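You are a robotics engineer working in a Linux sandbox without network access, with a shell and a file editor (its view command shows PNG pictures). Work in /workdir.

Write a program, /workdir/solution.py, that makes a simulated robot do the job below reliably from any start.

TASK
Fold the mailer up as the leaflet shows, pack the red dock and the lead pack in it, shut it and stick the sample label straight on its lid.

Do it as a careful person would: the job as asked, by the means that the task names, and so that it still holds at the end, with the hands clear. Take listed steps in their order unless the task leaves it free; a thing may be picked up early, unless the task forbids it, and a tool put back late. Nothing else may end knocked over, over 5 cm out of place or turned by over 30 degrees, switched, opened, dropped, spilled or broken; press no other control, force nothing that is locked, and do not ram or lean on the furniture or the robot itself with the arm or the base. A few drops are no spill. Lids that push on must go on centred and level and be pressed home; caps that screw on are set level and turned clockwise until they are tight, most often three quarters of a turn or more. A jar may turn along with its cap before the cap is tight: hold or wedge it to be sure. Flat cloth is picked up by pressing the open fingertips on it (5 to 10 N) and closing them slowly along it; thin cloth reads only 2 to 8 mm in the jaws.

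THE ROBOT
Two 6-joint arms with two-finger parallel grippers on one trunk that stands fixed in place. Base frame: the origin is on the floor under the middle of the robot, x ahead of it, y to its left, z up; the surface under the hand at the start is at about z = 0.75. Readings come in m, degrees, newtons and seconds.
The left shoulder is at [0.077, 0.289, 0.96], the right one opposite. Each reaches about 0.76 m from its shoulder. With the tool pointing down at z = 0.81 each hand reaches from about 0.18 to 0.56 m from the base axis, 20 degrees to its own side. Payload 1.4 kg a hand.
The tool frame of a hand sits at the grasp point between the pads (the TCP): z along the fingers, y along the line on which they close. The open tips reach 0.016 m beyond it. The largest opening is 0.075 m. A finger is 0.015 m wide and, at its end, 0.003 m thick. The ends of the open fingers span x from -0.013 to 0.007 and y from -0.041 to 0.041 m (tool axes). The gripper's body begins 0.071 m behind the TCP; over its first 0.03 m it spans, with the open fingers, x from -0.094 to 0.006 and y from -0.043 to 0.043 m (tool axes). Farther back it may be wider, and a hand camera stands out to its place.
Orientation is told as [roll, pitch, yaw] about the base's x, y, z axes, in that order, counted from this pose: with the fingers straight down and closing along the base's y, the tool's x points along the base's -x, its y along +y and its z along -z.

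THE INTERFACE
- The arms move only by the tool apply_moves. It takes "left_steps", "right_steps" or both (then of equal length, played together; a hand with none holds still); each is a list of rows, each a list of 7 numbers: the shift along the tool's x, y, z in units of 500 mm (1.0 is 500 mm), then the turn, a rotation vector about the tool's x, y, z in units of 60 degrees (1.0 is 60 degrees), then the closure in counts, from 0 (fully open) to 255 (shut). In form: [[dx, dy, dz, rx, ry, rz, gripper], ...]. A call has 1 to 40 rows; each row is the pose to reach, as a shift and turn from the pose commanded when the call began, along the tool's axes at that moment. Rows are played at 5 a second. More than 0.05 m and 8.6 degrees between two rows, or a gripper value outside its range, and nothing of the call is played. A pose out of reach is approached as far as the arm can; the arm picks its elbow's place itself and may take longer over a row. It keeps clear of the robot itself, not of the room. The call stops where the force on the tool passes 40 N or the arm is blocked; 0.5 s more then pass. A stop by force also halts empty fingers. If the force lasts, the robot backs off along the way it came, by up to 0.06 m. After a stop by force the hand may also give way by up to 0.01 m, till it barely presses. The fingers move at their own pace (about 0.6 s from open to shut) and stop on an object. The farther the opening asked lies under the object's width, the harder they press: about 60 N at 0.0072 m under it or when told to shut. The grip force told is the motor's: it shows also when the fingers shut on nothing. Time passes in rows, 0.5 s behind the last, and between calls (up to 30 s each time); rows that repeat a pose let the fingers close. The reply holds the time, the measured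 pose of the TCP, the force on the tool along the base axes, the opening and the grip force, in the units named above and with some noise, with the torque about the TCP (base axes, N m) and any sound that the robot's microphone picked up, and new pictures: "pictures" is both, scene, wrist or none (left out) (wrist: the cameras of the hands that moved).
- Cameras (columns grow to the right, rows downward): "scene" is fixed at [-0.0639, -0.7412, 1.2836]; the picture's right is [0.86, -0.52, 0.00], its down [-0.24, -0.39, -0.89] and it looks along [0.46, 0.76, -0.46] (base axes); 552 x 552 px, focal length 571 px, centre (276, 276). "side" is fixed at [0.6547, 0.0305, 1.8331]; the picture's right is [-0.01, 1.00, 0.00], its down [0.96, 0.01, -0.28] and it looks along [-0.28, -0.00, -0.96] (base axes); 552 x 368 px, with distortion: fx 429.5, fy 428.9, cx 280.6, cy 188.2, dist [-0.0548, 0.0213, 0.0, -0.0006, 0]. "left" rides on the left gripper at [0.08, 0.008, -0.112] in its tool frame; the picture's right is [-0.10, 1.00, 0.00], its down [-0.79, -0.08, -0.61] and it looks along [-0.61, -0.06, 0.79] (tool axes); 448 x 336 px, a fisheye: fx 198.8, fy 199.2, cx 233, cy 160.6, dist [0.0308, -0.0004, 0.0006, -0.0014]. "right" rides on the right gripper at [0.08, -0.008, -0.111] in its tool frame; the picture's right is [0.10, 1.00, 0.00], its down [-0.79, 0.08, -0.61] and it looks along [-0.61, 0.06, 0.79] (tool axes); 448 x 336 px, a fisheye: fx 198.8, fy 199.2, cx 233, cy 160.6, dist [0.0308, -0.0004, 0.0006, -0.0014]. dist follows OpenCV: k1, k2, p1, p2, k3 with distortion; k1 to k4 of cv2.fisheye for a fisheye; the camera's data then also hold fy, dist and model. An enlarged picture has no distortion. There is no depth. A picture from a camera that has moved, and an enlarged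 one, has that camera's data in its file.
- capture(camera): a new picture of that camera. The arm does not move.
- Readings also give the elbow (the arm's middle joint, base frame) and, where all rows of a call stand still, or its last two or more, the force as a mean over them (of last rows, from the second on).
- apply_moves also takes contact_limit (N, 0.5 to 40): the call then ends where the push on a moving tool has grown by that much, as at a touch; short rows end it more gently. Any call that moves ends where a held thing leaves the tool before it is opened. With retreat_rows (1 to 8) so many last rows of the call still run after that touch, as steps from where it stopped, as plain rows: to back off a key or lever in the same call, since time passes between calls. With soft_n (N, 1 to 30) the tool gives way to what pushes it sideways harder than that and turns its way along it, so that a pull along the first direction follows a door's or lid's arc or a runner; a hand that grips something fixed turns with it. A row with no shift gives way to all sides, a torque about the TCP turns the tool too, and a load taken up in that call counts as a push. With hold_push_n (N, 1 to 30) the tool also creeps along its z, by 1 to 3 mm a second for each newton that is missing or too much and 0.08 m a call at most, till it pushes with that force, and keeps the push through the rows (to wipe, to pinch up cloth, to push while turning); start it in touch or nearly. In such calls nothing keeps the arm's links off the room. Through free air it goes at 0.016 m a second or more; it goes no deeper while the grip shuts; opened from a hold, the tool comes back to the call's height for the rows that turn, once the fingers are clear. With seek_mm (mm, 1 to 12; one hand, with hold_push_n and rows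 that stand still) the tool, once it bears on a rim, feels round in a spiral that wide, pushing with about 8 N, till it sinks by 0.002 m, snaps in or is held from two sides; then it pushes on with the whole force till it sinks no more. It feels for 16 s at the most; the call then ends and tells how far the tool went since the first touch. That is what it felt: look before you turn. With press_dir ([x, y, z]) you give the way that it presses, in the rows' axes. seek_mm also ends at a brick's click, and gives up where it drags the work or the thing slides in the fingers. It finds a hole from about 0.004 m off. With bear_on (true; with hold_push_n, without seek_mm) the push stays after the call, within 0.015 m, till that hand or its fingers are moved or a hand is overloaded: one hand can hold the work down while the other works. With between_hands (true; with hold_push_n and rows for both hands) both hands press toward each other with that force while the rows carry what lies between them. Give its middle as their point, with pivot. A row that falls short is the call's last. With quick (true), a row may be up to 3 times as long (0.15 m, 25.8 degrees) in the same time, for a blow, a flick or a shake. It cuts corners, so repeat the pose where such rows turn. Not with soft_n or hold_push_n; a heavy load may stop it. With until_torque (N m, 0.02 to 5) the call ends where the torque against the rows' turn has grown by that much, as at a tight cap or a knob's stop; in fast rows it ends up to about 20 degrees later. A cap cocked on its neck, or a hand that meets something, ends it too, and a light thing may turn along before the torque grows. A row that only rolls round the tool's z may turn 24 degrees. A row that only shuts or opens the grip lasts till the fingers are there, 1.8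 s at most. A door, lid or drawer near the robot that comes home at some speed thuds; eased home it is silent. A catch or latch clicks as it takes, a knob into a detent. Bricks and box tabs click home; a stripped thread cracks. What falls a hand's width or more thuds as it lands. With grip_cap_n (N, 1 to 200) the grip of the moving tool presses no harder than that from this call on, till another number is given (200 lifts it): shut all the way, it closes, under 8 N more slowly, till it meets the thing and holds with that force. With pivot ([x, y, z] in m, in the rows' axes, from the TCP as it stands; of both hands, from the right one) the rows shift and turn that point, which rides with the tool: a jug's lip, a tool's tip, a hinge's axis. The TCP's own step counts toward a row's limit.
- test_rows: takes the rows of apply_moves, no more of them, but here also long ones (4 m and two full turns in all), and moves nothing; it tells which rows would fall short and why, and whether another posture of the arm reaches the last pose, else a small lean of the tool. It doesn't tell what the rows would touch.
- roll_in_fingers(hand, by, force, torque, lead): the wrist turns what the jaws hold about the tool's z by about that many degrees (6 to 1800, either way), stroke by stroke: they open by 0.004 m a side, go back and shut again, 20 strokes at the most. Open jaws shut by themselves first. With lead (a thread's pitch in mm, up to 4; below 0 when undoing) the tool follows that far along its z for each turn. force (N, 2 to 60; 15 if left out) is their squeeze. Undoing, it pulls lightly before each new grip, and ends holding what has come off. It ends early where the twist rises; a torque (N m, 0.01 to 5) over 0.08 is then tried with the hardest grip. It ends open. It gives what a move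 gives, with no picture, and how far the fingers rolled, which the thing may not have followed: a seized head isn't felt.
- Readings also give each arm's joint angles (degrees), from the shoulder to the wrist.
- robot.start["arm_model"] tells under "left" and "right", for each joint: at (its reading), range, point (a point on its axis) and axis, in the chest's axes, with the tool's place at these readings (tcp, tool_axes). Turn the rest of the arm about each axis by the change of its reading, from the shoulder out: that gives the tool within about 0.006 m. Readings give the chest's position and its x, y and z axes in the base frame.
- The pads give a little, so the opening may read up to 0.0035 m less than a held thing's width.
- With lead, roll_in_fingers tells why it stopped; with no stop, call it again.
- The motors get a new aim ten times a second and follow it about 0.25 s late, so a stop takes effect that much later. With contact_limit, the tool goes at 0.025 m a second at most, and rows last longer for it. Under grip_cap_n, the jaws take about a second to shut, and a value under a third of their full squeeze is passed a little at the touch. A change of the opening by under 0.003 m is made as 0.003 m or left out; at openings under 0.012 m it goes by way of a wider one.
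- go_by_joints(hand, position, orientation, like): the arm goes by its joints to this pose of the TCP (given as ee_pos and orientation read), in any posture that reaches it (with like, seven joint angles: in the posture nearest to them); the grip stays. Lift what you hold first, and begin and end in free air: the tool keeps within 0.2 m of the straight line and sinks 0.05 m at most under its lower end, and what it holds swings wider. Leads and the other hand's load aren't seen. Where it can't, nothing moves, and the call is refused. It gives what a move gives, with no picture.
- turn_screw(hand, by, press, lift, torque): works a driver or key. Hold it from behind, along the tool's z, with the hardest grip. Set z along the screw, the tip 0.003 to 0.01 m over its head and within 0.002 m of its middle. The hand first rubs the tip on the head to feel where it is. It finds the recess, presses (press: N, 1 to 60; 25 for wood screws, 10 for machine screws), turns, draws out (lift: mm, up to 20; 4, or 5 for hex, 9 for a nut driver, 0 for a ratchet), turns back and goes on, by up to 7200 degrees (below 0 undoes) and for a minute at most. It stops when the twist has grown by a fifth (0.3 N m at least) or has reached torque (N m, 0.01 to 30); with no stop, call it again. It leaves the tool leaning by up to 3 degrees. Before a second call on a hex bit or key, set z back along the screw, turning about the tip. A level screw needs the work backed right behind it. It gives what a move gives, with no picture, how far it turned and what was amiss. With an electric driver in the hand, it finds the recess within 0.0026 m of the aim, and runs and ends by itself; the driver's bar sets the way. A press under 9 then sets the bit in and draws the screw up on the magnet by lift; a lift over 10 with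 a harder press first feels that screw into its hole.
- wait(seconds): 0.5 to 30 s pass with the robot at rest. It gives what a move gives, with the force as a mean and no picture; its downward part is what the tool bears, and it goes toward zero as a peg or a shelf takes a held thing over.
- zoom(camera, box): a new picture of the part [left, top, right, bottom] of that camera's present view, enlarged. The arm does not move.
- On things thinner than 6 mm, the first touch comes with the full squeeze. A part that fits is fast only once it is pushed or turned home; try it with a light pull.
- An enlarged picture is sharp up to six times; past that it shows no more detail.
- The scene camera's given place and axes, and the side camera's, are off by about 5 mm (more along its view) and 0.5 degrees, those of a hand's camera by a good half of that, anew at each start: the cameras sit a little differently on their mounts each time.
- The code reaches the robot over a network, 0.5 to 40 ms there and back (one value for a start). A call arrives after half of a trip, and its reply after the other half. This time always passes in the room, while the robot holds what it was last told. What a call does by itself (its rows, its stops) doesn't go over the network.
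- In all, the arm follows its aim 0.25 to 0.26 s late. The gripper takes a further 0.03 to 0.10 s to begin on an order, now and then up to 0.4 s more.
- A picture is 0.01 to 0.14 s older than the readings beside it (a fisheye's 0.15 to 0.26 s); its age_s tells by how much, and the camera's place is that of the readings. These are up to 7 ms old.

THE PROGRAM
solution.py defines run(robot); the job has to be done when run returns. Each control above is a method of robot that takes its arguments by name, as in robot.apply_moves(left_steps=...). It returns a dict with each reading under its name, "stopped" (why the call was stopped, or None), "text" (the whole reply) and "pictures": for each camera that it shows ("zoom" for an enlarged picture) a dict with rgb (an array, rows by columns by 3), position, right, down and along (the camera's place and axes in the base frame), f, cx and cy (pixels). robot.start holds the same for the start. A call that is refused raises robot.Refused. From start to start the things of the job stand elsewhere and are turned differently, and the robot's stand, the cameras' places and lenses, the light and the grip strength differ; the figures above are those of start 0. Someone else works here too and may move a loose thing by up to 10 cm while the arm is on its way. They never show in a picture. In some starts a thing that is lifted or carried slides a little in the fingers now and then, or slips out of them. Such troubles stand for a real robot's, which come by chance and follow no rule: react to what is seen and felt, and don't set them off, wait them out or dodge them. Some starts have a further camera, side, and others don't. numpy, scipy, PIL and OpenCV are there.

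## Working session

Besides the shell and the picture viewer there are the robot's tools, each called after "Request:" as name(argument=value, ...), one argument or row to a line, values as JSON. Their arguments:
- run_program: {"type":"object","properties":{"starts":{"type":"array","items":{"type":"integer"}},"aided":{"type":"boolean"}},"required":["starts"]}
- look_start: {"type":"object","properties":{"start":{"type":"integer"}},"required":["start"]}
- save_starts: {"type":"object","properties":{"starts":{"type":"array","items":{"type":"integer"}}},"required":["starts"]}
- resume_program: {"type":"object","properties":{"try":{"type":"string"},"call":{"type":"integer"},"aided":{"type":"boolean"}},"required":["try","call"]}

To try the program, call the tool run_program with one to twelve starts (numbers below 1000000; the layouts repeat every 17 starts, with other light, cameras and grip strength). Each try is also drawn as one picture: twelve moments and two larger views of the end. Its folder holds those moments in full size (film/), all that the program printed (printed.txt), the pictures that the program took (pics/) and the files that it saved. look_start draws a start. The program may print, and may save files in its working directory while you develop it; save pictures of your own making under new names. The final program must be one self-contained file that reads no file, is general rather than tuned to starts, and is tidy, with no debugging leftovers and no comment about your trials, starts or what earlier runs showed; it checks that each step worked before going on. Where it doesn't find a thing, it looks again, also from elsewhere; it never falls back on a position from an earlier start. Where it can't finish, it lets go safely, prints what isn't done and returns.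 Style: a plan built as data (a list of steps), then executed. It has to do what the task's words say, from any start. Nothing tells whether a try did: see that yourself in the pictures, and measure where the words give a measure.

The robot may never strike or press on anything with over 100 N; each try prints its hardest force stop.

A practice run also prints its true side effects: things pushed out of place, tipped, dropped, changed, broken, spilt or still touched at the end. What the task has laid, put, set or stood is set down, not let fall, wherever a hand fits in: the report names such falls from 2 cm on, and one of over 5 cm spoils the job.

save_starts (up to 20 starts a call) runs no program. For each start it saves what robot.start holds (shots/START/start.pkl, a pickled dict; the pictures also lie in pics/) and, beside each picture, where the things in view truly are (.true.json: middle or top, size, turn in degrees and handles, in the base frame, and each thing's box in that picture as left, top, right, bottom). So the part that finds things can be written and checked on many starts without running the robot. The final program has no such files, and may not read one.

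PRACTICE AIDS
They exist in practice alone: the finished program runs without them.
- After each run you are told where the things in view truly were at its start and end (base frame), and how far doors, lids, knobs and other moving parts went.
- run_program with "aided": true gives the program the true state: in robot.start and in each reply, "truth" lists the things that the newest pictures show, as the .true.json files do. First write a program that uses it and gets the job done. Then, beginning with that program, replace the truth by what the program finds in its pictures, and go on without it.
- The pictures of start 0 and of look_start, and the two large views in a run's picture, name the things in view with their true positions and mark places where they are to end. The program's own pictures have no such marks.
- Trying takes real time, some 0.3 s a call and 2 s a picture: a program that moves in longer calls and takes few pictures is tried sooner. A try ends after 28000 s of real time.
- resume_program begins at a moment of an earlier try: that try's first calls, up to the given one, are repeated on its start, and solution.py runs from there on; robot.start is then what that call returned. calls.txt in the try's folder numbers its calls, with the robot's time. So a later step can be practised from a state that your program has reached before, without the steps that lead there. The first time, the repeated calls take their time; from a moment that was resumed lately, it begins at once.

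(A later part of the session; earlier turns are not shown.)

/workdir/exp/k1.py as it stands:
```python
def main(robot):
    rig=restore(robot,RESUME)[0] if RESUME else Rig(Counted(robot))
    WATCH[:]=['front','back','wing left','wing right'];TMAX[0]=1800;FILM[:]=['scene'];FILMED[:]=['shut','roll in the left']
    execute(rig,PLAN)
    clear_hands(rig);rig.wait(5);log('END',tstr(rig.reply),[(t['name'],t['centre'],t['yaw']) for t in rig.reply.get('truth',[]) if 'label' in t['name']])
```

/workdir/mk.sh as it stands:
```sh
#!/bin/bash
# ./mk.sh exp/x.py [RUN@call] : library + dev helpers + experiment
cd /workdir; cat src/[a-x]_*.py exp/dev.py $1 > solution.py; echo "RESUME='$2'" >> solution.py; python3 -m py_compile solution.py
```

View /workdir/v/a.png

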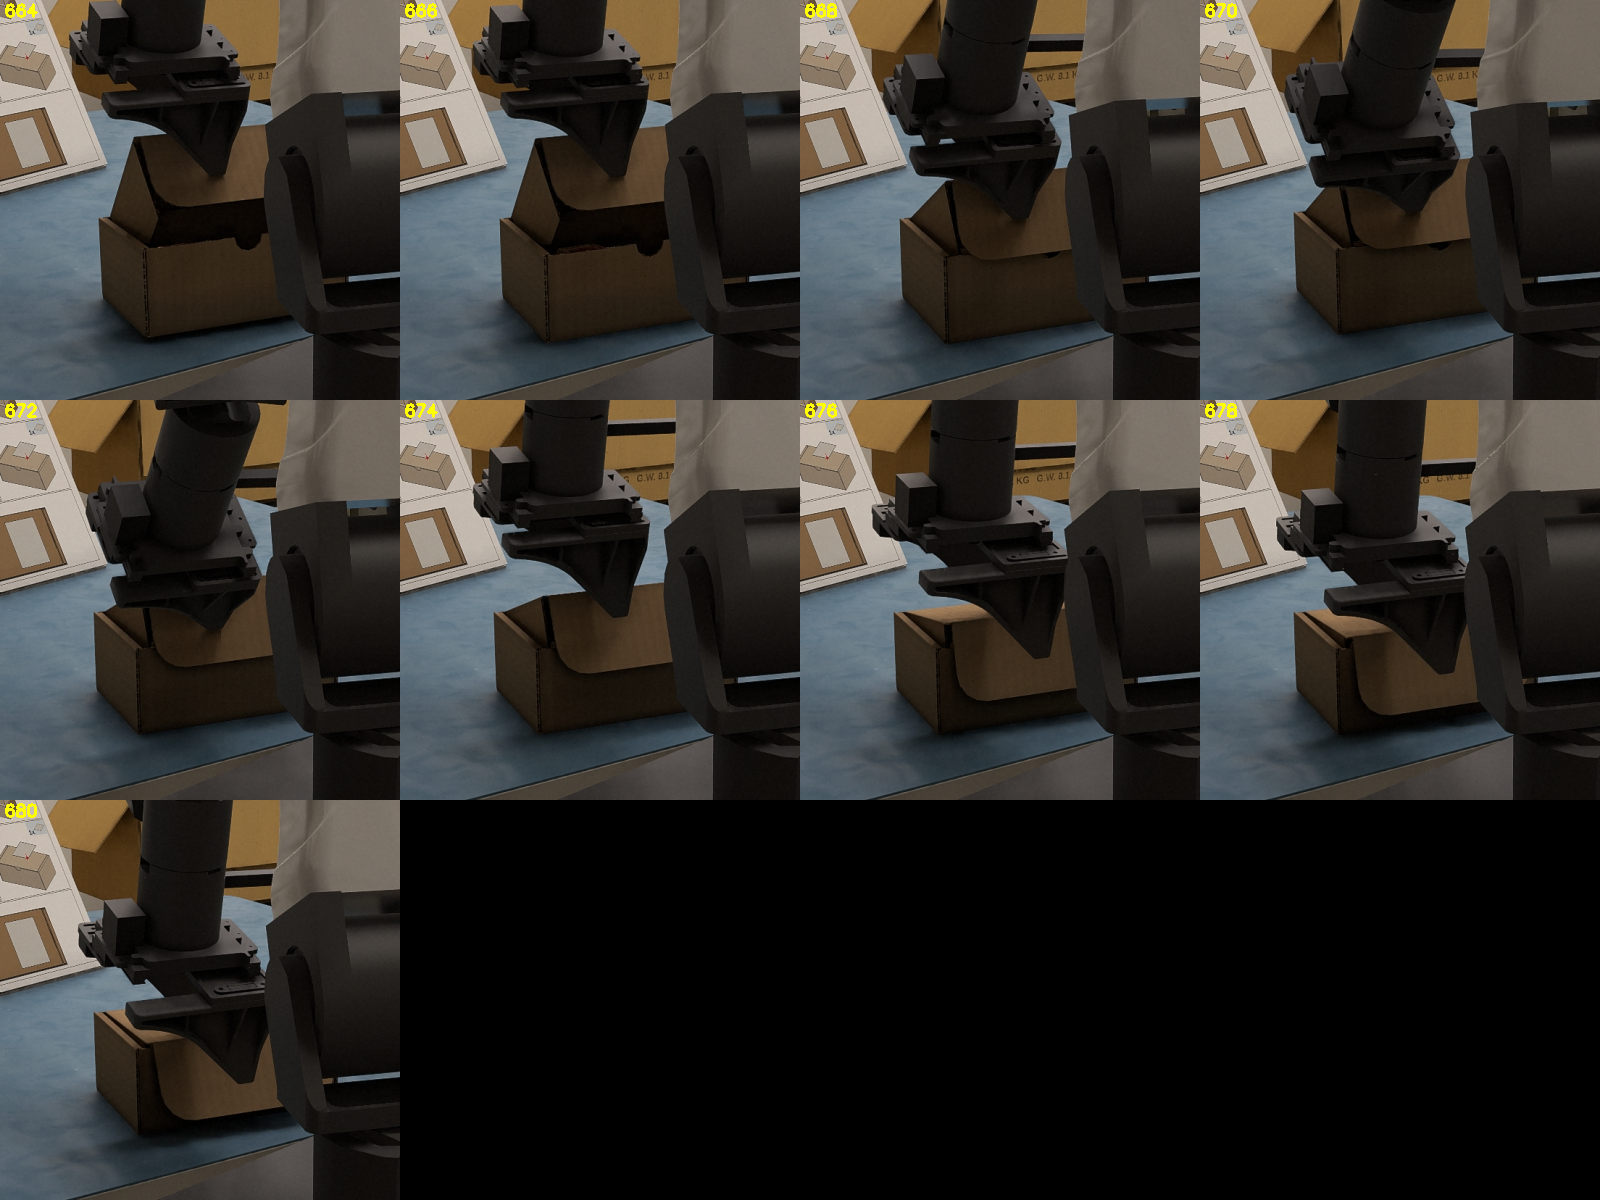

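```bash
cd /workdir
./mk.sh exp/k1.py
```

```text
(no output)
```

Request:
run_program(
  starts=[92,93,94,95,96,97,98,99,100,102,103,104],
  aided=true,
)

```text
start 92: the program ran to its end; ended at 1109 s after 658 calls; force stops 0; side effects: none; picture: runs/098_start92/film.png
truly, at the start (base frame, m): mailer middle [0.453, 0.157, 0.751], turned -102.0 degrees; red dock middle [0.5, -0.262, 0.778], turned 32.0 degrees; mailer inside top [0.457, 0.157, 0.752], turned -102.0 degrees; lead pack middle [0.455, -0.181, 0.764], turned 26.0 degrees; sample label middle [0.46, 0.447, 0.825], turned -57.0 degrees; mailer right inner wall middle [0.417, -0.02, 0.751], turned to -0.0 degrees (shut 90.0, open 0.0); mailer front wall middle [0.372, 0.174, 0.751], turned to 0.0 degrees (shut 90.0, open 0.0); mailer left front ear middle [0.394, 0.272, 0.751], turned to -0.0 degrees (shut 90.0, open 0.0); mailer right wall top middle [0.423, 0.013, 0.751], turned to -0.0 degrees (shut 90.0, open 0.0); mailer right front ear middle [0.353, 0.075, 0.751], turned to -0.0 degrees (shut 90.0, open 0.0); mailer right outer wall middle [0.43, 0.047, 0.751], turned to -0.0 degrees (shut 90.0, open 0.0); mailer left outer wall middle [0.476, 0.268, 0.751], turned to -0.0 degrees (shut 90.0, open 0.0); sample tray middle [0.478, -0.223, 0.756], turned 29.0 degrees; mailer left wall top middle [0.483, 0.302, 0.751], turned to -0.0 degrees (shut 90.0, open 0.0); mailer left inner wall middle [0.489, 0.335, 0.751], turned to -0.0 degrees (shut 90.0, open 0.0); mailer right back ear middle [0.512, 0.042, 0.751], turned to 0.0 degrees (shut 90.0, open 0.0)
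truly, at the end (base frame, m): mailer middle [0.451, 0.111, 0.751], turned -84.0 degrees; red dock middle [0.452, 0.137, 0.776], turned 100.0 degrees; mailer inside top [0.455, 0.112, 0.752], turned -84.0 degrees; lead pack middle [0.454, 0.088, 0.762], turned 98.0 degrees; sample label middle [0.46, 0.447, 0.825], turned -57.0 degrees; mailer left wall top middle [0.442, 0.19, 0.815], turned to 95.1 degrees (shut 90.0, open 0.0); mailer left front ear middle [0.414, 0.186, 0.782], turned to 89.5 degrees (shut 90.0, open 0.0); mailer left lid wing middle [0.44, 0.181, 0.8], turned to 95.9 degrees (shut 90.0, open 0.0); mailer left outer wall middle [0.442, 0.192, 0.783], turned to 89.6 degrees (shut 90.0, open 0.0); mailer left inner wall middle [0.443, 0.187, 0.783], turned to 84.3 degrees (shut 90.0, open 0.0); mailer tuck flap middle [0.403, 0.106, 0.803], turned to 98.6 degrees (shut 90.0, open 0.0); mailer left back ear middle [0.47, 0.193, 0.781], turned to 89.5 degrees (shut 90.0, open 0.0); mailer lid middle [0.452, 0.112, 0.823], turned to 79.5 degrees (shut 90.0, open 0.0); mailer front wall middle [0.4, 0.106, 0.783], turned to 89.4 degrees (shut 90.0, open 0.0); sample tray middle [0.478, -0.223, 0.756], turned 29.0 degrees; mailer back wall middle [0.501, 0.117, 0.783], turned to 90.9 degrees (shut 90.0, open 0.0)
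truly, parts that move: mailer right inner wall turns from 90 (shut) to 0 (open) degrees: -0 at the start, -0 to 141.7 on the way, 88.4 at the end; mailer front wall turns from 90 (shut) to 0 (open) degrees: 0 at the start, 0 to 140.6 on the way, 89.4 at the end; mailer left front ear turns from 90 (shut) to 0 (open) degrees: -0 at the start, -5.4 to 147.6 on the way, 89.5 at the end; mailer right wall top turns from 90 (shut) to 0 (open) degrees: -0 at the start, -0 to 91.6 on the way, 91 at the end; mailer right front ear turns from 90 (shut) to 0 (open) degrees: -0 at the start, -5.4 to 149.5 on the way, 89.5 at the end; mailer right outer wall turns from 90 (shut) to 0 (open) degrees: -0 at the start, -0 to 90.4 on the way, 89.6 at the end; mailer left outer wall turns from 90 (shut) to 0 (open) degrees: -0 at the start, -0 to 95.8 on the way, 89.6 at the end; mailer left wall top turns from 90 (shut) to 0 (open) degrees: -0 at the start, -0.1 to 96.3 on the way, 95.1 at the end
Stopped: no try to shut the lid worked. Not done: shut the lid, stick the label on, press the label down.

start 93: the program ran to its end; ended at 1210 s after 721 calls; force stops 0; side effects: none; picture: runs/098_start93/film.png
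truly, at the start (base frame, m): mailer middle [0.282, -0.112, 0.751], turned -110.0 degrees; red dock middle [0.356, -0.444, 0.778], turned 68.0 degrees; mailer inside top [0.285, -0.113, 0.752], turned -110.0 degrees; lead pack middle [0.272, -0.404, 0.764], turned 62.0 degrees; sample label middle [0.439, 0.224, 0.825], turned -112.0 degrees; mailer left front ear middle [0.239, 0.011, 0.751], turned to -0.0 degrees (shut 90.0, open 0.0); mailer left outer wall middle [0.32, -0.005, 0.751], turned to -0.0 degrees (shut 90.0, open 0.0); mailer left wall top middle [0.331, 0.027, 0.751], turned to -0.0 degrees (shut 90.0, open 0.0); mailer left inner wall middle [0.342, 0.059, 0.751], turned to -0.0 degrees (shut 90.0, open 0.0); mailer front wall middle [0.204, -0.084, 0.751], turned to 0.0 degrees (shut 90.0, open 0.0); mailer left back ear middle [0.392, -0.044, 0.751], turned to 0.0 degrees (shut 90.0, open 0.0); mailer right wall top middle [0.232, -0.25, 0.751], turned to -0.0 degrees (shut 90.0, open 0.0); mailer right inner wall middle [0.221, -0.282, 0.751], turned to -0.0 degrees (shut 90.0, open 0.0); mailer right back ear middle [0.324, -0.234, 0.751], turned to 0.0 degrees (shut 90.0, open 0.0); mailer right outer wall middle [0.244, -0.218, 0.751], turned to -0.0 degrees (shut 90.0, open 0.0); mailer back wall middle [0.36, -0.14, 0.751], turned to -0.0 degrees (shut 90.0, open 0.0)
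truly, at the end (base frame, m): mailer middle [0.404, -0.09, 0.751], turned -80.0 degrees; red dock middle [0.402, -0.066, 0.776], turned 101.0 degrees; mailer inside top [0.408, -0.09, 0.752], turned -80.0 degrees; lead pack middle [0.416, -0.114, 0.762], turned 101.0 degrees; sample label middle [0.439, 0.224, 0.825], turned -112.0 degrees; mailer right wall top middle [0.418, -0.168, 0.815], turned to 91.4 degrees (shut 90.0, open 0.0); mailer right front ear middle [0.39, -0.173, 0.782], turned to 89.5 degrees (shut 90.0, open 0.0); mailer right lid wing middle [0.413, -0.161, 0.8], turned to 94.6 degrees (shut 90.0, open 0.0); mailer right outer wall middle [0.419, -0.17, 0.783], turned to 89.6 degrees (shut 90.0, open 0.0); mailer right inner wall middle [0.418, -0.165, 0.784], turned to 87.9 degrees (shut 90.0, open 0.0); mailer tuck flap middle [0.356, -0.099, 0.802], turned to 98.4 degrees (shut 90.0, open 0.0); mailer lid middle [0.405, -0.09, 0.823], turned to 79.8 degrees (shut 90.0, open 0.0); mailer right back ear middle [0.446, -0.163, 0.781], turned to 89.5 degrees (shut 90.0, open 0.0); mailer front wall middle [0.354, -0.1, 0.783], turned to 89.4 degrees (shut 90.0, open 0.0); sample tray middle [0.315, -0.424, 0.756], turned 65.0 degrees; label feeder middle [0.479, 0.207, 0.787], turned -112.0 degrees
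truly, parts that move: mailer left front ear turns from 90 (shut) to 0 (open) degrees: -0 at the start, -22.3 to 147.3 on the way, 89.5 at the end; mailer left outer wall turns from 90 (shut) to 0 (open) degrees: -0 at the start, -0 to 90.4 on the way, 89.6 at the end; mailer left wall top turns from 90 (shut) to 0 (open) degrees: -0 at the start, -0.7 to 96.2 on the way, 95 at the end; mailer left inner wall turns from 90 (shut) to 0 (open) degrees: -0 at the start, -0 to 129.9 on the way, 84.3 at the end; mailer front wall turns from 90 (shut) to 0 (open) degrees: 0 at the start, 0 to 147.3 on the way, 89.4 at the end; mailer left back ear turns from 90 (shut) to 0 (open) degrees: 0 at the start, -20.5 to 150.5 on the way, 89.5 at the end; mailer right wall top turns from 90 (shut) to 0 (open) degrees: -0 at the start, -0 to 91.7 on the way, 91.4 at the end; mailer right inner wall turns from 90 (shut) to 0 (open) degrees: -0 at the start, -0 to 139.2 on the way, 87.9 at the end
While trying to raise the front wall: the right hand lost its way.
While trying to raise the front wall: the right hand lost its way.
Stopped: no try to shut the lid worked. Not done: shut the lid, stick the label on, press the label down.

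start 94: the program ran to its end; ended at 1258 s after 719 calls; force stops 0; side effects: none; picture: runs/098_start94/film.png
truly, at the start (base frame, m): mailer middle [0.413, 0.03, 0.751], turned -87.0 degrees; red dock middle [0.404, -0.253, 0.779], turned 143.0 degrees; mailer inside top [0.417, 0.03, 0.752], turned -87.0 degrees; lead pack middle [0.344, -0.325, 0.765], turned 137.0 degrees; sample label middle [0.396, 0.39, 0.825], turned -60.0 degrees; mailer left front ear middle [0.327, 0.127, 0.751], turned to 0.0 degrees (shut 90.0, open 0.0); mailer front wall middle [0.331, 0.026, 0.751], turned to 0.0 degrees (shut 90.0, open 0.0); mailer right inner wall middle [0.423, -0.15, 0.751], turned to -0.1 degrees (shut 90.0, open 0.0); sample tray middle [0.375, -0.288, 0.757], turned 140.0 degrees; mailer left outer wall middle [0.407, 0.143, 0.751], turned to 0.0 degrees (shut 90.0, open 0.0); mailer right wall top middle [0.421, -0.117, 0.751], turned to -0.1 degrees (shut 90.0, open 0.0); mailer right front ear middle [0.337, -0.075, 0.751], turned to 0.0 degrees (shut 90.0, open 0.0); mailer left wall top middle [0.406, 0.177, 0.751], turned to -0.0 degrees (shut 90.0, open 0.0); mailer right outer wall middle [0.419, -0.083, 0.751], turned to 0.1 degrees (shut 90.0, open 0.0); mailer left inner wall middle [0.404, 0.211, 0.751], turned to -0.0 degrees (shut 90.0, open 0.0); mailer left back ear middle [0.489, 0.135, 0.751], turned to -0.0 degrees (shut 90.0, open 0.0)
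truly, at the end (base frame, m): mailer middle [0.393, 0.009, 0.751], turned -84.0 degrees; red dock middle [0.395, 0.036, 0.776], turned 97.0 degrees; mailer inside top [0.397, 0.009, 0.752], turned -84.0 degrees; sample label middle [0.394, -0.013, 0.815], turned -84.0 degrees; sample tray middle [0.37, -0.283, 0.756], turned 142.0 degrees; mailer left wall top middle [0.384, 0.087, 0.815], turned to 94.9 degrees (shut 90.0, open 0.0); label feeder middle [0.434, 0.411, 0.787], turned -60.0 degrees; mailer left front ear middle [0.356, 0.084, 0.782], turned to 89.5 degrees (shut 90.0, open 0.0); mailer left outer wall middle [0.384, 0.089, 0.783], turned to 89.6 degrees (shut 90.0, open 0.0); mailer right wall top middle [0.401, -0.07, 0.815], turned to 90.6 degrees (shut 90.0, open 0.0); mailer left inner wall middle [0.385, 0.084, 0.783], turned to 84.4 degrees (shut 90.0, open 0.0); mailer left lid wing middle [0.385, 0.078, 0.79], turned to 97.6 degrees (shut 90.0, open 0.0); mailer right front ear middle [0.373, -0.073, 0.782], turned to 89.5 degrees (shut 90.0, open 0.0); mailer left back ear middle [0.412, 0.09, 0.781], turned to 89.5 degrees (shut 90.0, open 0.0); mailer right outer wall middle [0.402, -0.072, 0.783], turned to 89.6 degrees (shut 90.0, open 0.0); mailer right lid wing middle [0.401, -0.061, 0.79], turned to 95.2 degrees (shut 90.0, open 0.0)
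truly, parts that move: mailer left front ear turns from 90 (shut) to 0 (open) degrees: 0 at the start, -12.4 to 145.7 on the way, 89.5 at the end; mailer front wall turns from 90 (shut) to 0 (open) degrees: 0 at the start, 0 to 144.2 on the way, 89.4 at the end; mailer right inner wall turns from 90 (shut) to 0 (open) degrees: -0.1 at the start, -0.1 to 140.4 on the way, 88.8 at the end; mailer left outer wall turns from 90 (shut) to 0 (open) degrees: 0 at the start, 0 to 92.7 on the way, 89.6 at the end; mailer right wall top turns from 90 (shut) to 0 (open) degrees: -0.1 at the start, -0.1 to 91 on the way, 90.6 at the end; mailer right front ear turns from 90 (shut) to 0 (open) degrees: 0 at the start, -12.4 to 153.5 on the way, 89.5 at the end; mailer left wall top turns from 90 (shut) to 0 (open) degrees: -0 at the start, -0 to 96.3 on the way, 94.9 at the end; mailer right outer wall turns from 90 (shut) to 0 (open) degrees: 0.1 at the start, -0 to 90.4 on the way, 89.6 at the end
While trying to raise the front wall: the right hand lost its way.

start 95: the program ran to its end; ended at 1272 s after 801 calls; force stops 0; side effects: lead pack was let fall 5 cm into its place; picture: runs/098_start95/film.png
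truly, at the start (base frame, m): mailer middle [0.288, 0.114, 0.751], turned -62.0 degrees; red dock middle [0.484, -0.221, 0.778], turned 28.0 degrees; mailer inside top [0.291, 0.116, 0.752], turned -62.0 degrees; lead pack middle [0.445, -0.137, 0.764], turned 22.0 degrees; sample label middle [0.218, 0.475, 0.825], turned -91.0 degrees; mailer right front ear middle [0.264, -0.013, 0.751], turned to -0.0 degrees (shut 90.0, open 0.0); mailer right outer wall middle [0.341, 0.014, 0.751], turned to -0.0 degrees (shut 90.0, open 0.0); mailer right wall top middle [0.357, -0.016, 0.751], turned to -0.0 degrees (shut 90.0, open 0.0); mailer right inner wall middle [0.373, -0.046, 0.751], turned to -0.0 degrees (shut 90.0, open 0.0); mailer front wall middle [0.215, 0.075, 0.751], turned to 0.0 degrees (shut 90.0, open 0.0); mailer left outer wall middle [0.235, 0.214, 0.751], turned to -0.0 degrees (shut 90.0, open 0.0); mailer left back ear middle [0.312, 0.241, 0.751], turned to 0.0 degrees (shut 90.0, open 0.0); mailer back wall middle [0.361, 0.153, 0.751], turned to -0.0 degrees (shut 90.0, open 0.0); mailer left wall top middle [0.219, 0.244, 0.751], turned to -0.0 degrees (shut 90.0, open 0.0); mailer right back ear middle [0.407, 0.063, 0.751], turned to 0.0 degrees (shut 90.0, open 0.0); mailer left front ear middle [0.169, 0.165, 0.751], turned to -0.0 degrees (shut 90.0, open 0.0)
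truly, at the end (base frame, m): mailer middle [0.41, 0.15, 0.751], turned -90.0 degrees; red dock middle [0.484, -0.222, 0.778], turned 28.0 degrees; mailer inside top [0.414, 0.15, 0.752], turned -90.0 degrees; lead pack middle [0.414, 0.048, 0.768], turned 61.0 degrees; sample label middle [0.218, 0.475, 0.825], turned -91.0 degrees; mailer left wall top middle [0.41, 0.229, 0.815], turned to 91.0 degrees (shut 90.0, open 0.0); mailer left front ear middle [0.381, 0.228, 0.781], turned to 89.4 degrees (shut 90.0, open 0.0); mailer left outer wall middle [0.41, 0.231, 0.783], turned to 89.6 degrees (shut 90.0, open 0.0); mailer left inner wall middle [0.41, 0.226, 0.784], turned to 88.4 degrees (shut 90.0, open 0.0); mailer left lid wing middle [0.494, 0.22, 0.86], turned to 97.5 degrees (shut 90.0, open 0.0); mailer front wall middle [0.359, 0.15, 0.783], turned to 89.5 degrees (shut 90.0, open 0.0); mailer left back ear middle [0.439, 0.229, 0.782], turned to 89.4 degrees (shut 90.0, open 0.0); label feeder middle [0.261, 0.474, 0.787], turned -91.0 degrees; mailer lid middle [0.506, 0.15, 0.84], turned to -59.5 degrees (shut 90.0, open 0.0); mailer back wall middle [0.462, 0.15, 0.783], turned to 89.1 degrees (shut 90.0, open 0.0); mailer right wall top middle [0.41, 0.071, 0.815], turned to 94.3 degrees (shut 90.0, open 0.0)
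truly, parts that move: mailer right front ear turns from 90 (shut) to 0 (open) degrees: -0 at the start, -14.4 to 153.2 on the way, 89.5 at the end; mailer right outer wall turns from 90 (shut) to 0 (open) degrees: -0 at the start, -0 to 90.4 on the way, 89.6 at the end; mailer right wall top turns from 90 (shut) to 0 (open) degrees: -0 at the start, -0.1 to 94.5 on the way, 94.3 at the end; mailer right inner wall turns from 90 (shut) to 0 (open) degrees: -0 at the start, -0.1 to 138.9 on the way, 85 at the end; mailer front wall turns from 90 (shut) to 0 (open) degrees: 0 at the start, 0 to 145.2 on the way, 89.5 at the end; mailer left outer wall turns from 90 (shut) to 0 (open) degrees: -0 at the start, -0 to 90.9 on the way, 89.6 at the end; mailer left back ear turns from 90 (shut) to 0 (open) degrees: 0 at the start, -30 to 144.5 on the way, 89.4 at the end; mailer back wall turns from 90 (shut) to 0 (open) degrees: -0 at the start, -0 to 150.9 on the way, 89.1 at the end
While trying to raise the front wall: the mailer is not as it was.
While trying to pack the pack: no hand gets at the pack.
While trying to pack the pack: the pack is not to be seen.
While trying to pack the pack: the pack is not to be seen.
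While trying to pack the pack: the pack is not to be seen.
While trying to pack the pack: the pack is not to be seen.
Stopped: no try to pack the pack worked. Not done: pack the pack, pack the dock, place the mailer for the label, stand the lid up, shut the lid, stick the label on, press the label down.

start 96: the program ran to its end; ended at 1522 s after 883 calls; force stops 0; side effects: none; picture: runs/098_start96/film.png
truly, at the start (base frame, m): mailer middle [0.299, -0.054, 0.751], turned -118.0 degrees; red dock middle [0.29, -0.374, 0.778], turned -72.0 degrees; mailer inside top [0.303, -0.056, 0.752], turned -118.0 degrees; lead pack middle [0.38, -0.35, 0.764], turned -78.0 degrees; sample label middle [0.424, 0.238, 0.825], turned -80.0 degrees; mailer front wall middle [0.227, -0.015, 0.751], turned to 0.0 degrees (shut 90.0, open 0.0); mailer left front ear middle [0.276, 0.073, 0.751], turned to -0.0 degrees (shut 90.0, open 0.0); mailer left outer wall middle [0.353, 0.045, 0.751], turned to -0.0 degrees (shut 90.0, open 0.0); mailer left wall top middle [0.369, 0.075, 0.751], turned to -0.0 degrees (shut 90.0, open 0.0); mailer right front ear middle [0.18, -0.105, 0.751], turned to -0.0 degrees (shut 90.0, open 0.0); mailer back wall middle [0.373, -0.094, 0.751], turned to -0.0 degrees (shut 90.0, open 0.0); mailer left back ear middle [0.419, -0.004, 0.751], turned to 0.0 degrees (shut 90.0, open 0.0); mailer right outer wall middle [0.246, -0.154, 0.751], turned to -0.0 degrees (shut 90.0, open 0.0); mailer left inner wall middle [0.385, 0.105, 0.751], turned to -0.0 degrees (shut 90.0, open 0.0); mailer right lid wing middle [0.4, -0.217, 0.751], turned to 0.0 degrees (shut 90.0, open 0.0); mailer right back ear middle [0.323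, -0.182, 0.751], turned to 0.0 degrees (shut 90.0, open 0.0)
truly, at the end (base frame, m): mailer middle [0.41, 0.006, 0.751], turned -93.0 degrees; red dock middle [0.422, 0.032, 0.776], turned -91.0 degrees; mailer inside top [0.414, 0.005, 0.752], turned -93.0 degrees; lead pack middle [0.415, -0.019, 0.762], turned -92.0 degrees; sample label middle [0.411, -0.017, 0.814], turned -93.0 degrees; sample tray middle [0.334, -0.362, 0.756], turned -75.0 degrees; label feeder middle [0.467, 0.246, 0.787], turned -80.0 degrees; mailer right wall top middle [0.406, -0.073, 0.815], turned to 91.0 degrees (shut 90.0, open 0.0); mailer left wall top middle [0.415, 0.084, 0.815], turned to 94.7 degrees (shut 90.0, open 0.0); mailer left front ear middle [0.386, 0.086, 0.782], turned to 89.5 degrees (shut 90.0, open 0.0); mailer right front ear middle [0.377, -0.071, 0.782], turned to 89.5 degrees (shut 90.0, open 0.0); mailer right outer wall middle [0.406, -0.075, 0.783], turned to 89.6 degrees (shut 90.0, open 0.0); mailer right inner wall middle [0.406, -0.07, 0.784], turned to 88.4 degrees (shut 90.0, open 0.0); mailer left outer wall middle [0.415, 0.087, 0.783], turned to 89.6 degrees (shut 90.0, open 0.0); mailer right lid wing middle [0.407, -0.064, 0.789], turned to 97.1 degrees (shut 90.0, open 0.0); mailer left inner wall middle [0.415, 0.081, 0.783], turned to 84.6 degrees (shut 90.0, open 0.0)
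truly, parts that move: mailer front wall turns from 90 (shut) to 0 (open) degrees: 0 at the start, 0 to 144.4 on the way, 89.4 at the end; mailer left front ear turns from 90 (shut) to 0 (open) degrees: -0 at the start, -12.7 to 141.5 on the way, 89.5 at the end; mailer left outer wall turns from 90 (shut) to 0 (open) degrees: -0 at the start, -0 to 100.3 on the way, 89.6 at the end; mailer left wall top turns from 90 (shut) to 0 (open) degrees: -0 at the start, -3 to 96.2 on the way, 94.7 at the end; mailer right front ear turns from 90 (shut) to 0 (open) degrees: -0 at the start, -12.7 to 149.4 on the way, 89.5 at the end; mailer back wall turns from 90 (shut) to 0 (open) degrees: -0 at the start, -0 to 150.5 on the way, 91 at the end; mailer left back ear turns from 90 (shut) to 0 (open) degrees: 0 at the start, -27.7 to 145.4 on the way, 89.5 at the end; mailer right outer wall turns from 90 (shut) to 0 (open) degrees: -0 at the start, -0.1 to 90.4 on the way, 89.6 at the end
While trying to raise the front wall: a move fell short: stopped in row 2 (left hand): the arm was blocked; the commanded pose is now the measured one.
While trying to roll in the left wall: the left hand lost its way.

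start 97: the program ran to its end; ended at 1235 s after 725 calls; force stops 0; side effects: none; picture: runs/098_start97/film.png
truly, at the start (base frame, m): mailer middle [0.405, 0.094, 0.751], turned -108.0 degrees; red dock middle [0.565, -0.183, 0.778], turned 82.0 degrees; mailer inside top [0.409, 0.093, 0.752], turned -108.0 degrees; lead pack middle [0.474, -0.165, 0.764], turned 76.0 degrees; sample label middle [0.412, 0.49, 0.825], turned -84.0 degrees; mailer left front ear middle [0.36, 0.215, 0.751], turned to -0.0 degrees (shut 90.0, open 0.0); mailer front wall middle [0.327, 0.12, 0.751], turned to 0.0 degrees (shut 90.0, open 0.0); mailer left outer wall middle [0.441, 0.201, 0.751], turned to -0.0 degrees (shut 90.0, open 0.0); mailer left wall top middle [0.451, 0.234, 0.751], turned to -0.0 degrees (shut 90.0, open 0.0); mailer left inner wall middle [0.462, 0.266, 0.751], turned to -0.0 degrees (shut 90.0, open 0.0); mailer left back ear middle [0.514, 0.164, 0.751], turned to 0.0 degrees (shut 90.0, open 0.0); mailer right front ear middle [0.297, 0.024, 0.751], turned to -0.0 degrees (shut 90.0, open 0.0); mailer back wall middle [0.484, 0.068, 0.751], turned to -0.0 degrees (shut 90.0, open 0.0); mailer right outer wall middle [0.37, -0.013, 0.751], turned to -0.0 degrees (shut 90.0, open 0.0); mailer right wall top middle [0.359, -0.046, 0.751], turned to -0.0 degrees (shut 90.0, open 0.0); mailer right back ear middle [0.451, -0.027, 0.751], turned to 0.0 degrees (shut 90.0, open 0.0)
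truly, at the end (base frame, m): mailer middle [0.424, 0.025, 0.751], turned -92.0 degrees; red dock middle [0.435, 0.05, 0.776], turned 90.0 degrees; mailer inside top [0.428, 0.025, 0.752], turned -92.0 degrees; lead pack middle [0.429, 0.0, 0.762], turned 88.0 degrees; sample label middle [0.412, 0.49, 0.825], turned -84.0 degrees; mailer left wall top middle [0.427, 0.104, 0.815], turned to 90.2 degrees (shut 90.0, open 0.0); mailer left lid wing middle [0.423, 0.094, 0.8], turned to 99.5 degrees (shut 90.0, open 0.0); mailer right wall top middle [0.421, -0.053, 0.815], turned to 94.9 degrees (shut 90.0, open 0.0); mailer left outer wall middle [0.427, 0.106, 0.783], turned to 89.6 degrees (shut 90.0, open 0.0); mailer left inner wall middle [0.427, 0.101, 0.784], turned to 89.2 degrees (shut 90.0, open 0.0); mailer right front ear middle [0.392, -0.052, 0.782], turned to 89.5 degrees (shut 90.0, open 0.0); mailer right lid wing middle [0.418, -0.046, 0.8], turned to 92.7 degrees (shut 90.0, open 0.0); mailer right outer wall middle [0.421, -0.055, 0.783], turned to 89.6 degrees (shut 90.0, open 0.0); mailer right inner wall middle [0.421, -0.05, 0.783], turned to 84.4 degrees (shut 90.0, open 0.0); mailer tuck flap middle [0.375, 0.027, 0.802], turned to 98.4 degrees (shut 90.0, open 0.0); mailer right back ear middle [0.449, -0.054, 0.781], turned to 89.5 degrees (shut 90.0, open 0.0)
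truly, parts that move: mailer left front ear turns from 90 (shut) to 0 (open) degrees: -0 at the start, -26 to 146.8 on the way, 89.4 at the end; mailer front wall turns from 90 (shut) to 0 (open) degrees: 0 at the start, 0 to 148.6 on the way, 89.4 at the end; mailer left outer wall turns from 90 (shut) to 0 (open) degrees: -0 at the start, -0.2 to 90.4 on the way, 89.6 at the end; mailer left wall top turns from 90 (shut) to 0 (open) degrees: -0 at the start, -0 to 90.9 on the way, 90.2 at the end; mailer left inner wall turns from 90 (shut) to 0 (open) degrees: -0 at the start, -0 to 130.9 on the way, 89.2 at the end; mailer left back ear turns from 90 (shut) to 0 (open) degrees: 0 at the start, -20.6 to 153 on the way, 89.5 at the end; mailer right front ear turns from 90 (shut) to 0 (open) degrees: -0 at the start, -26 to 153.5 on the way, 89.5 at the end; mailer back wall turns from 90 (shut) to 0 (open) degrees: -0 at the start, -0 to 146.8 on the way, 90.9 at the end
While trying to fold in the left front ear: the left hand lost its way.
Stopped: no try to shut the lid worked. Not done: shut the lid, stick the label on, press the label down.

start 98: the program ran to its end; ended at 1262 s after 735 calls; force stops 0; side effects: none; picture: runs/098_start98/film.png
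truly, at the start (base frame, m): mailer middle [0.408, 0.088, 0.751], turned -99.0 degrees; red dock middle [0.361, -0.295, 0.778], turned -69.0 degrees; mailer inside top [0.412, 0.087, 0.752], turned -99.0 degrees; lead pack middle [0.449, -0.267, 0.764], turned -75.0 degrees; sample label middle [0.302, 0.393, 0.825], turned -52.0 degrees; mailer left front ear middle [0.344, 0.201, 0.751], turned to -0.0 degrees (shut 90.0, open 0.0); mailer left outer wall middle [0.426, 0.2, 0.751], turned to -0.0 degrees (shut 90.0, open 0.0); mailer front wall middle [0.326, 0.102, 0.751], turned to 0.0 degrees (shut 90.0, open 0.0); mailer left wall top middle [0.432, 0.233, 0.751], turned to -0.0 degrees (shut 90.0, open 0.0); mailer left inner wall middle [0.438, 0.266, 0.751], turned to -0.0 degrees (shut 90.0, open 0.0); mailer right inner wall middle [0.378, -0.09, 0.751], turned to -0.0 degrees (shut 90.0, open 0.0); mailer left back ear middle [0.505, 0.174, 0.751], turned to 0.0 degrees (shut 90.0, open 0.0); mailer right wall top middle [0.384, -0.057, 0.751], turned to -0.0 degrees (shut 90.0, open 0.0); mailer back wall middle [0.49, 0.074, 0.751], turned to -0.0 degrees (shut 90.0, open 0.0); mailer right front ear middle [0.311, 0.002, 0.751], turned to -0.0 degrees (shut 90.0, open 0.0); mailer right outer wall middle [0.389, -0.023, 0.751], turned to -0.0 degrees (shut 90.0, open 0.0)
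truly, at the end (base frame, m): mailer middle [0.399, 0.01, 0.751], turned -90.0 degrees; red dock middle [0.405, 0.036, 0.776], turned -90.0 degrees; mailer inside top [0.403, 0.01, 0.752], turned -90.0 degrees; lead pack middle [0.401, -0.014, 0.762], turned -90.0 degrees; sample label middle [0.392, -0.011, 0.814], turned -88.0 degrees; label feeder middle [0.336, 0.419, 0.787], turned -52.0 degrees; sample tray middle [0.404, -0.281, 0.756], turned -72.0 degrees; mailer left wall top middle [0.399, 0.089, 0.815], turned to 90.8 degrees (shut 90.0, open 0.0); mailer right wall top middle [0.4, -0.068, 0.815], turned to 94.8 degrees (shut 90.0, open 0.0); mailer left front ear middle [0.37, 0.089, 0.782], turned to 89.5 degrees (shut 90.0, open 0.0); mailer right front ear middle [0.371, -0.068, 0.782], turned to 89.5 degrees (shut 90.0, open 0.0); mailer left outer wall middle [0.399, 0.091, 0.783], turned to 89.6 degrees (shut 90.0, open 0.0); mailer right outer wall middle [0.4, -0.071, 0.783], turned to 89.6 degrees (shut 90.0, open 0.0); mailer left inner wall middle [0.399, 0.086, 0.784], turned to 88.5 degrees (shut 90.0, open 0.0); mailer right lid wing middle [0.4, -0.062, 0.789], turned to 91.1 degrees (shut 90.0, open 0.0); mailer left lid wing middle [0.399, 0.08, 0.789], turned to 98.1 degrees (shut 90.0, open 0.0)
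truly, parts that move: mailer left front ear turns from 90 (shut) to 0 (open) degrees: -0 at the start, -19.3 to 154.6 on the way, 89.5 at the end; mailer left outer wall turns from 90 (shut) to 0 (open) degrees: -0 at the start, -0 to 91.3 on the way, 89.6 at the end; mailer front wall turns from 90 (shut) to 0 (open) degrees: 0 at the start, 0 to 146.3 on the way, 89.4 at the end; mailer left wall top turns from 90 (shut) to 0 (open) degrees: -0 at the start, -1.7 to 91.1 on the way, 90.8 at the end; mailer left inner wall turns from 90 (shut) to 0 (open) degrees: -0 at the start, -0 to 132.9 on the way, 88.5 at the end; mailer right inner wall turns from 90 (shut) to 0 (open) degrees: -0 at the start, -0 to 140.6 on the way, 84.5 at the end; mailer left back ear turns from 90 (shut) to 0 (open) degrees: 0 at the start, -23.4 to 153.8 on the way, 89.5 at the end; mailer right wall top turns from 90 (shut) to 0 (open) degrees: -0 at the start, -0 to 96.2 on the way, 94.8 at the end

start 99: the program ran to its end; ended at 1267 s after 732 calls; force stops 0; side effects: none; picture: runs/098_start99/film.png
truly, at the start (base frame, m): mailer middle [0.462, 0.048, 0.751], turned -126.0 degrees; red dock middle [0.529, -0.246, 0.778], turned 157.0 degrees; mailer inside top [0.465, 0.046, 0.752], turned -126.0 degrees; lead pack middle [0.488, -0.33, 0.764], turned 151.0 degrees; sample label middle [0.478, 0.387, 0.825], turned -117.0 degrees; mailer front wall middle [0.395, 0.097, 0.751], turned to 0.0 degrees (shut 90.0, open 0.0); mailer right front ear middle [0.336, 0.015, 0.751], turned to -0.0 degrees (shut 90.0, open 0.0); mailer left front ear middle [0.456, 0.178, 0.751], turned to -0.0 degrees (shut 90.0, open 0.0); mailer right outer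 wall middle [0.395, -0.043, 0.751], turned to -0.0 degrees (shut 90.0, open 0.0); mailer left outer wall middle [0.529, 0.14, 0.751], turned to -0.0 degrees (shut 90.0, open 0.0); mailer right wall top middle [0.375, -0.07, 0.751], turned to -0.0 degrees (shut 90.0, open 0.0); mailer left wall top middle [0.549, 0.167, 0.751], turned to -0.0 degrees (shut 90.0, open 0.0); mailer right inner wall middle [0.355, -0.097, 0.751], turned to -0.0 degrees (shut 90.0, open 0.0); mailer back wall middle [0.529, -0.001, 0.751], turned to -0.0 degrees (shut 90.0, open 0.0); mailer left inner wall middle [0.569, 0.194, 0.751], turned to -0.0 degrees (shut 90.0, open 0.0); mailer right back ear middle [0.468, -0.081, 0.751], turned to 0.0 degrees (shut 90.0, open 0.0)
truly, at the end (base frame, m): mailer middle [0.461, -0.021, 0.751], turned -117.0 degrees; red dock middle [0.48, -0.001, 0.776], turned 65.0 degrees; lead pack middle [0.456, -0.046, 0.762], turned 62.0 degrees; sample label middle [0.455, -0.034, 0.814], turned -117.0 degrees; mailer right wall top middle [0.425, -0.091, 0.815], turned to 91.6 degrees (shut 90.0, open 0.0); mailer right outer wall middle [0.424, -0.093, 0.783], turned to 89.6 degrees (shut 90.0, open 0.0); mailer right front ear middle [0.399, -0.077, 0.782], turned to 89.5 degrees (shut 90.0, open 0.0); mailer right inner wall middle [0.426, -0.088, 0.784], turned to 87.7 degrees (shut 90.0, open 0.0); mailer right lid wing middle [0.43, -0.083, 0.789], turned to 96.3 degrees (shut 90.0, open 0.0); label feeder middle [0.516, 0.367, 0.787], turned -117.0 degrees; sample tray middle [0.509, -0.287, 0.756], turned 154.0 degrees; mailer left front ear middle [0.472, 0.063, 0.782], turned to 89.5 degrees (shut 90.0, open 0.0); mailer left wall top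 middle [0.497, 0.049, 0.815], turned to 94.9 degrees (shut 90.0, open 0.0); mailer lid middle [0.461, -0.021, 0.813], turned to 91.3 degrees (shut 90.0, open 0.0); mailer front wall middle [0.416, 0.003, 0.783], turned to 89.4 degrees (shut 90.0, open 0.0); mailer tuck flap middle [0.417, 0.002, 0.782], turned to 88.3 degrees (shut 90.0, open 0.0)
truly, parts that move: mailer front wall turns from 90 (shut) to 0 (open) degrees: 0 at the start, 0 to 145.7 on the way, 89.4 at the end; mailer right front ear turns from 90 (shut) to 0 (open) degrees: -0 at the start, -17.4 to 153.1 on the way, 89.5 at the end; mailer left front ear turns from 90 (shut) to 0 (open) degrees: -0 at the start, -17.4 to 146.8 on the way, 89.5 at the end; mailer right outer wall turns from 90 (shut) to 0 (open) degrees: -0 at the start, -0 to 90.4 on the way, 89.6 at the end; mailer left outer wall turns from 90 (shut) to 0 (open) degrees: -0 at the start, -0 to 90.4 on the way, 89.6 at the end; mailer right wall top turns from 90 (shut) to 0 (open) degrees: -0 at the start, -0 to 92 on the way, 91.6 at the end; mailer left wall top turns from 90 (shut) to 0 (open) degrees: -0 at the start, -0 to 96.2 on the way, 94.9 at the end; mailer right inner wall turns from 90 (shut) to 0 (open) degrees: -0 at the start, -0 to 140 on the way, 87.7 at the end

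start 100: the program ran to its end; ended at 1420 s after 828 calls; force stops 5, the hardest at 56 N; side effects: none; picture: runs/098_start100/film.png
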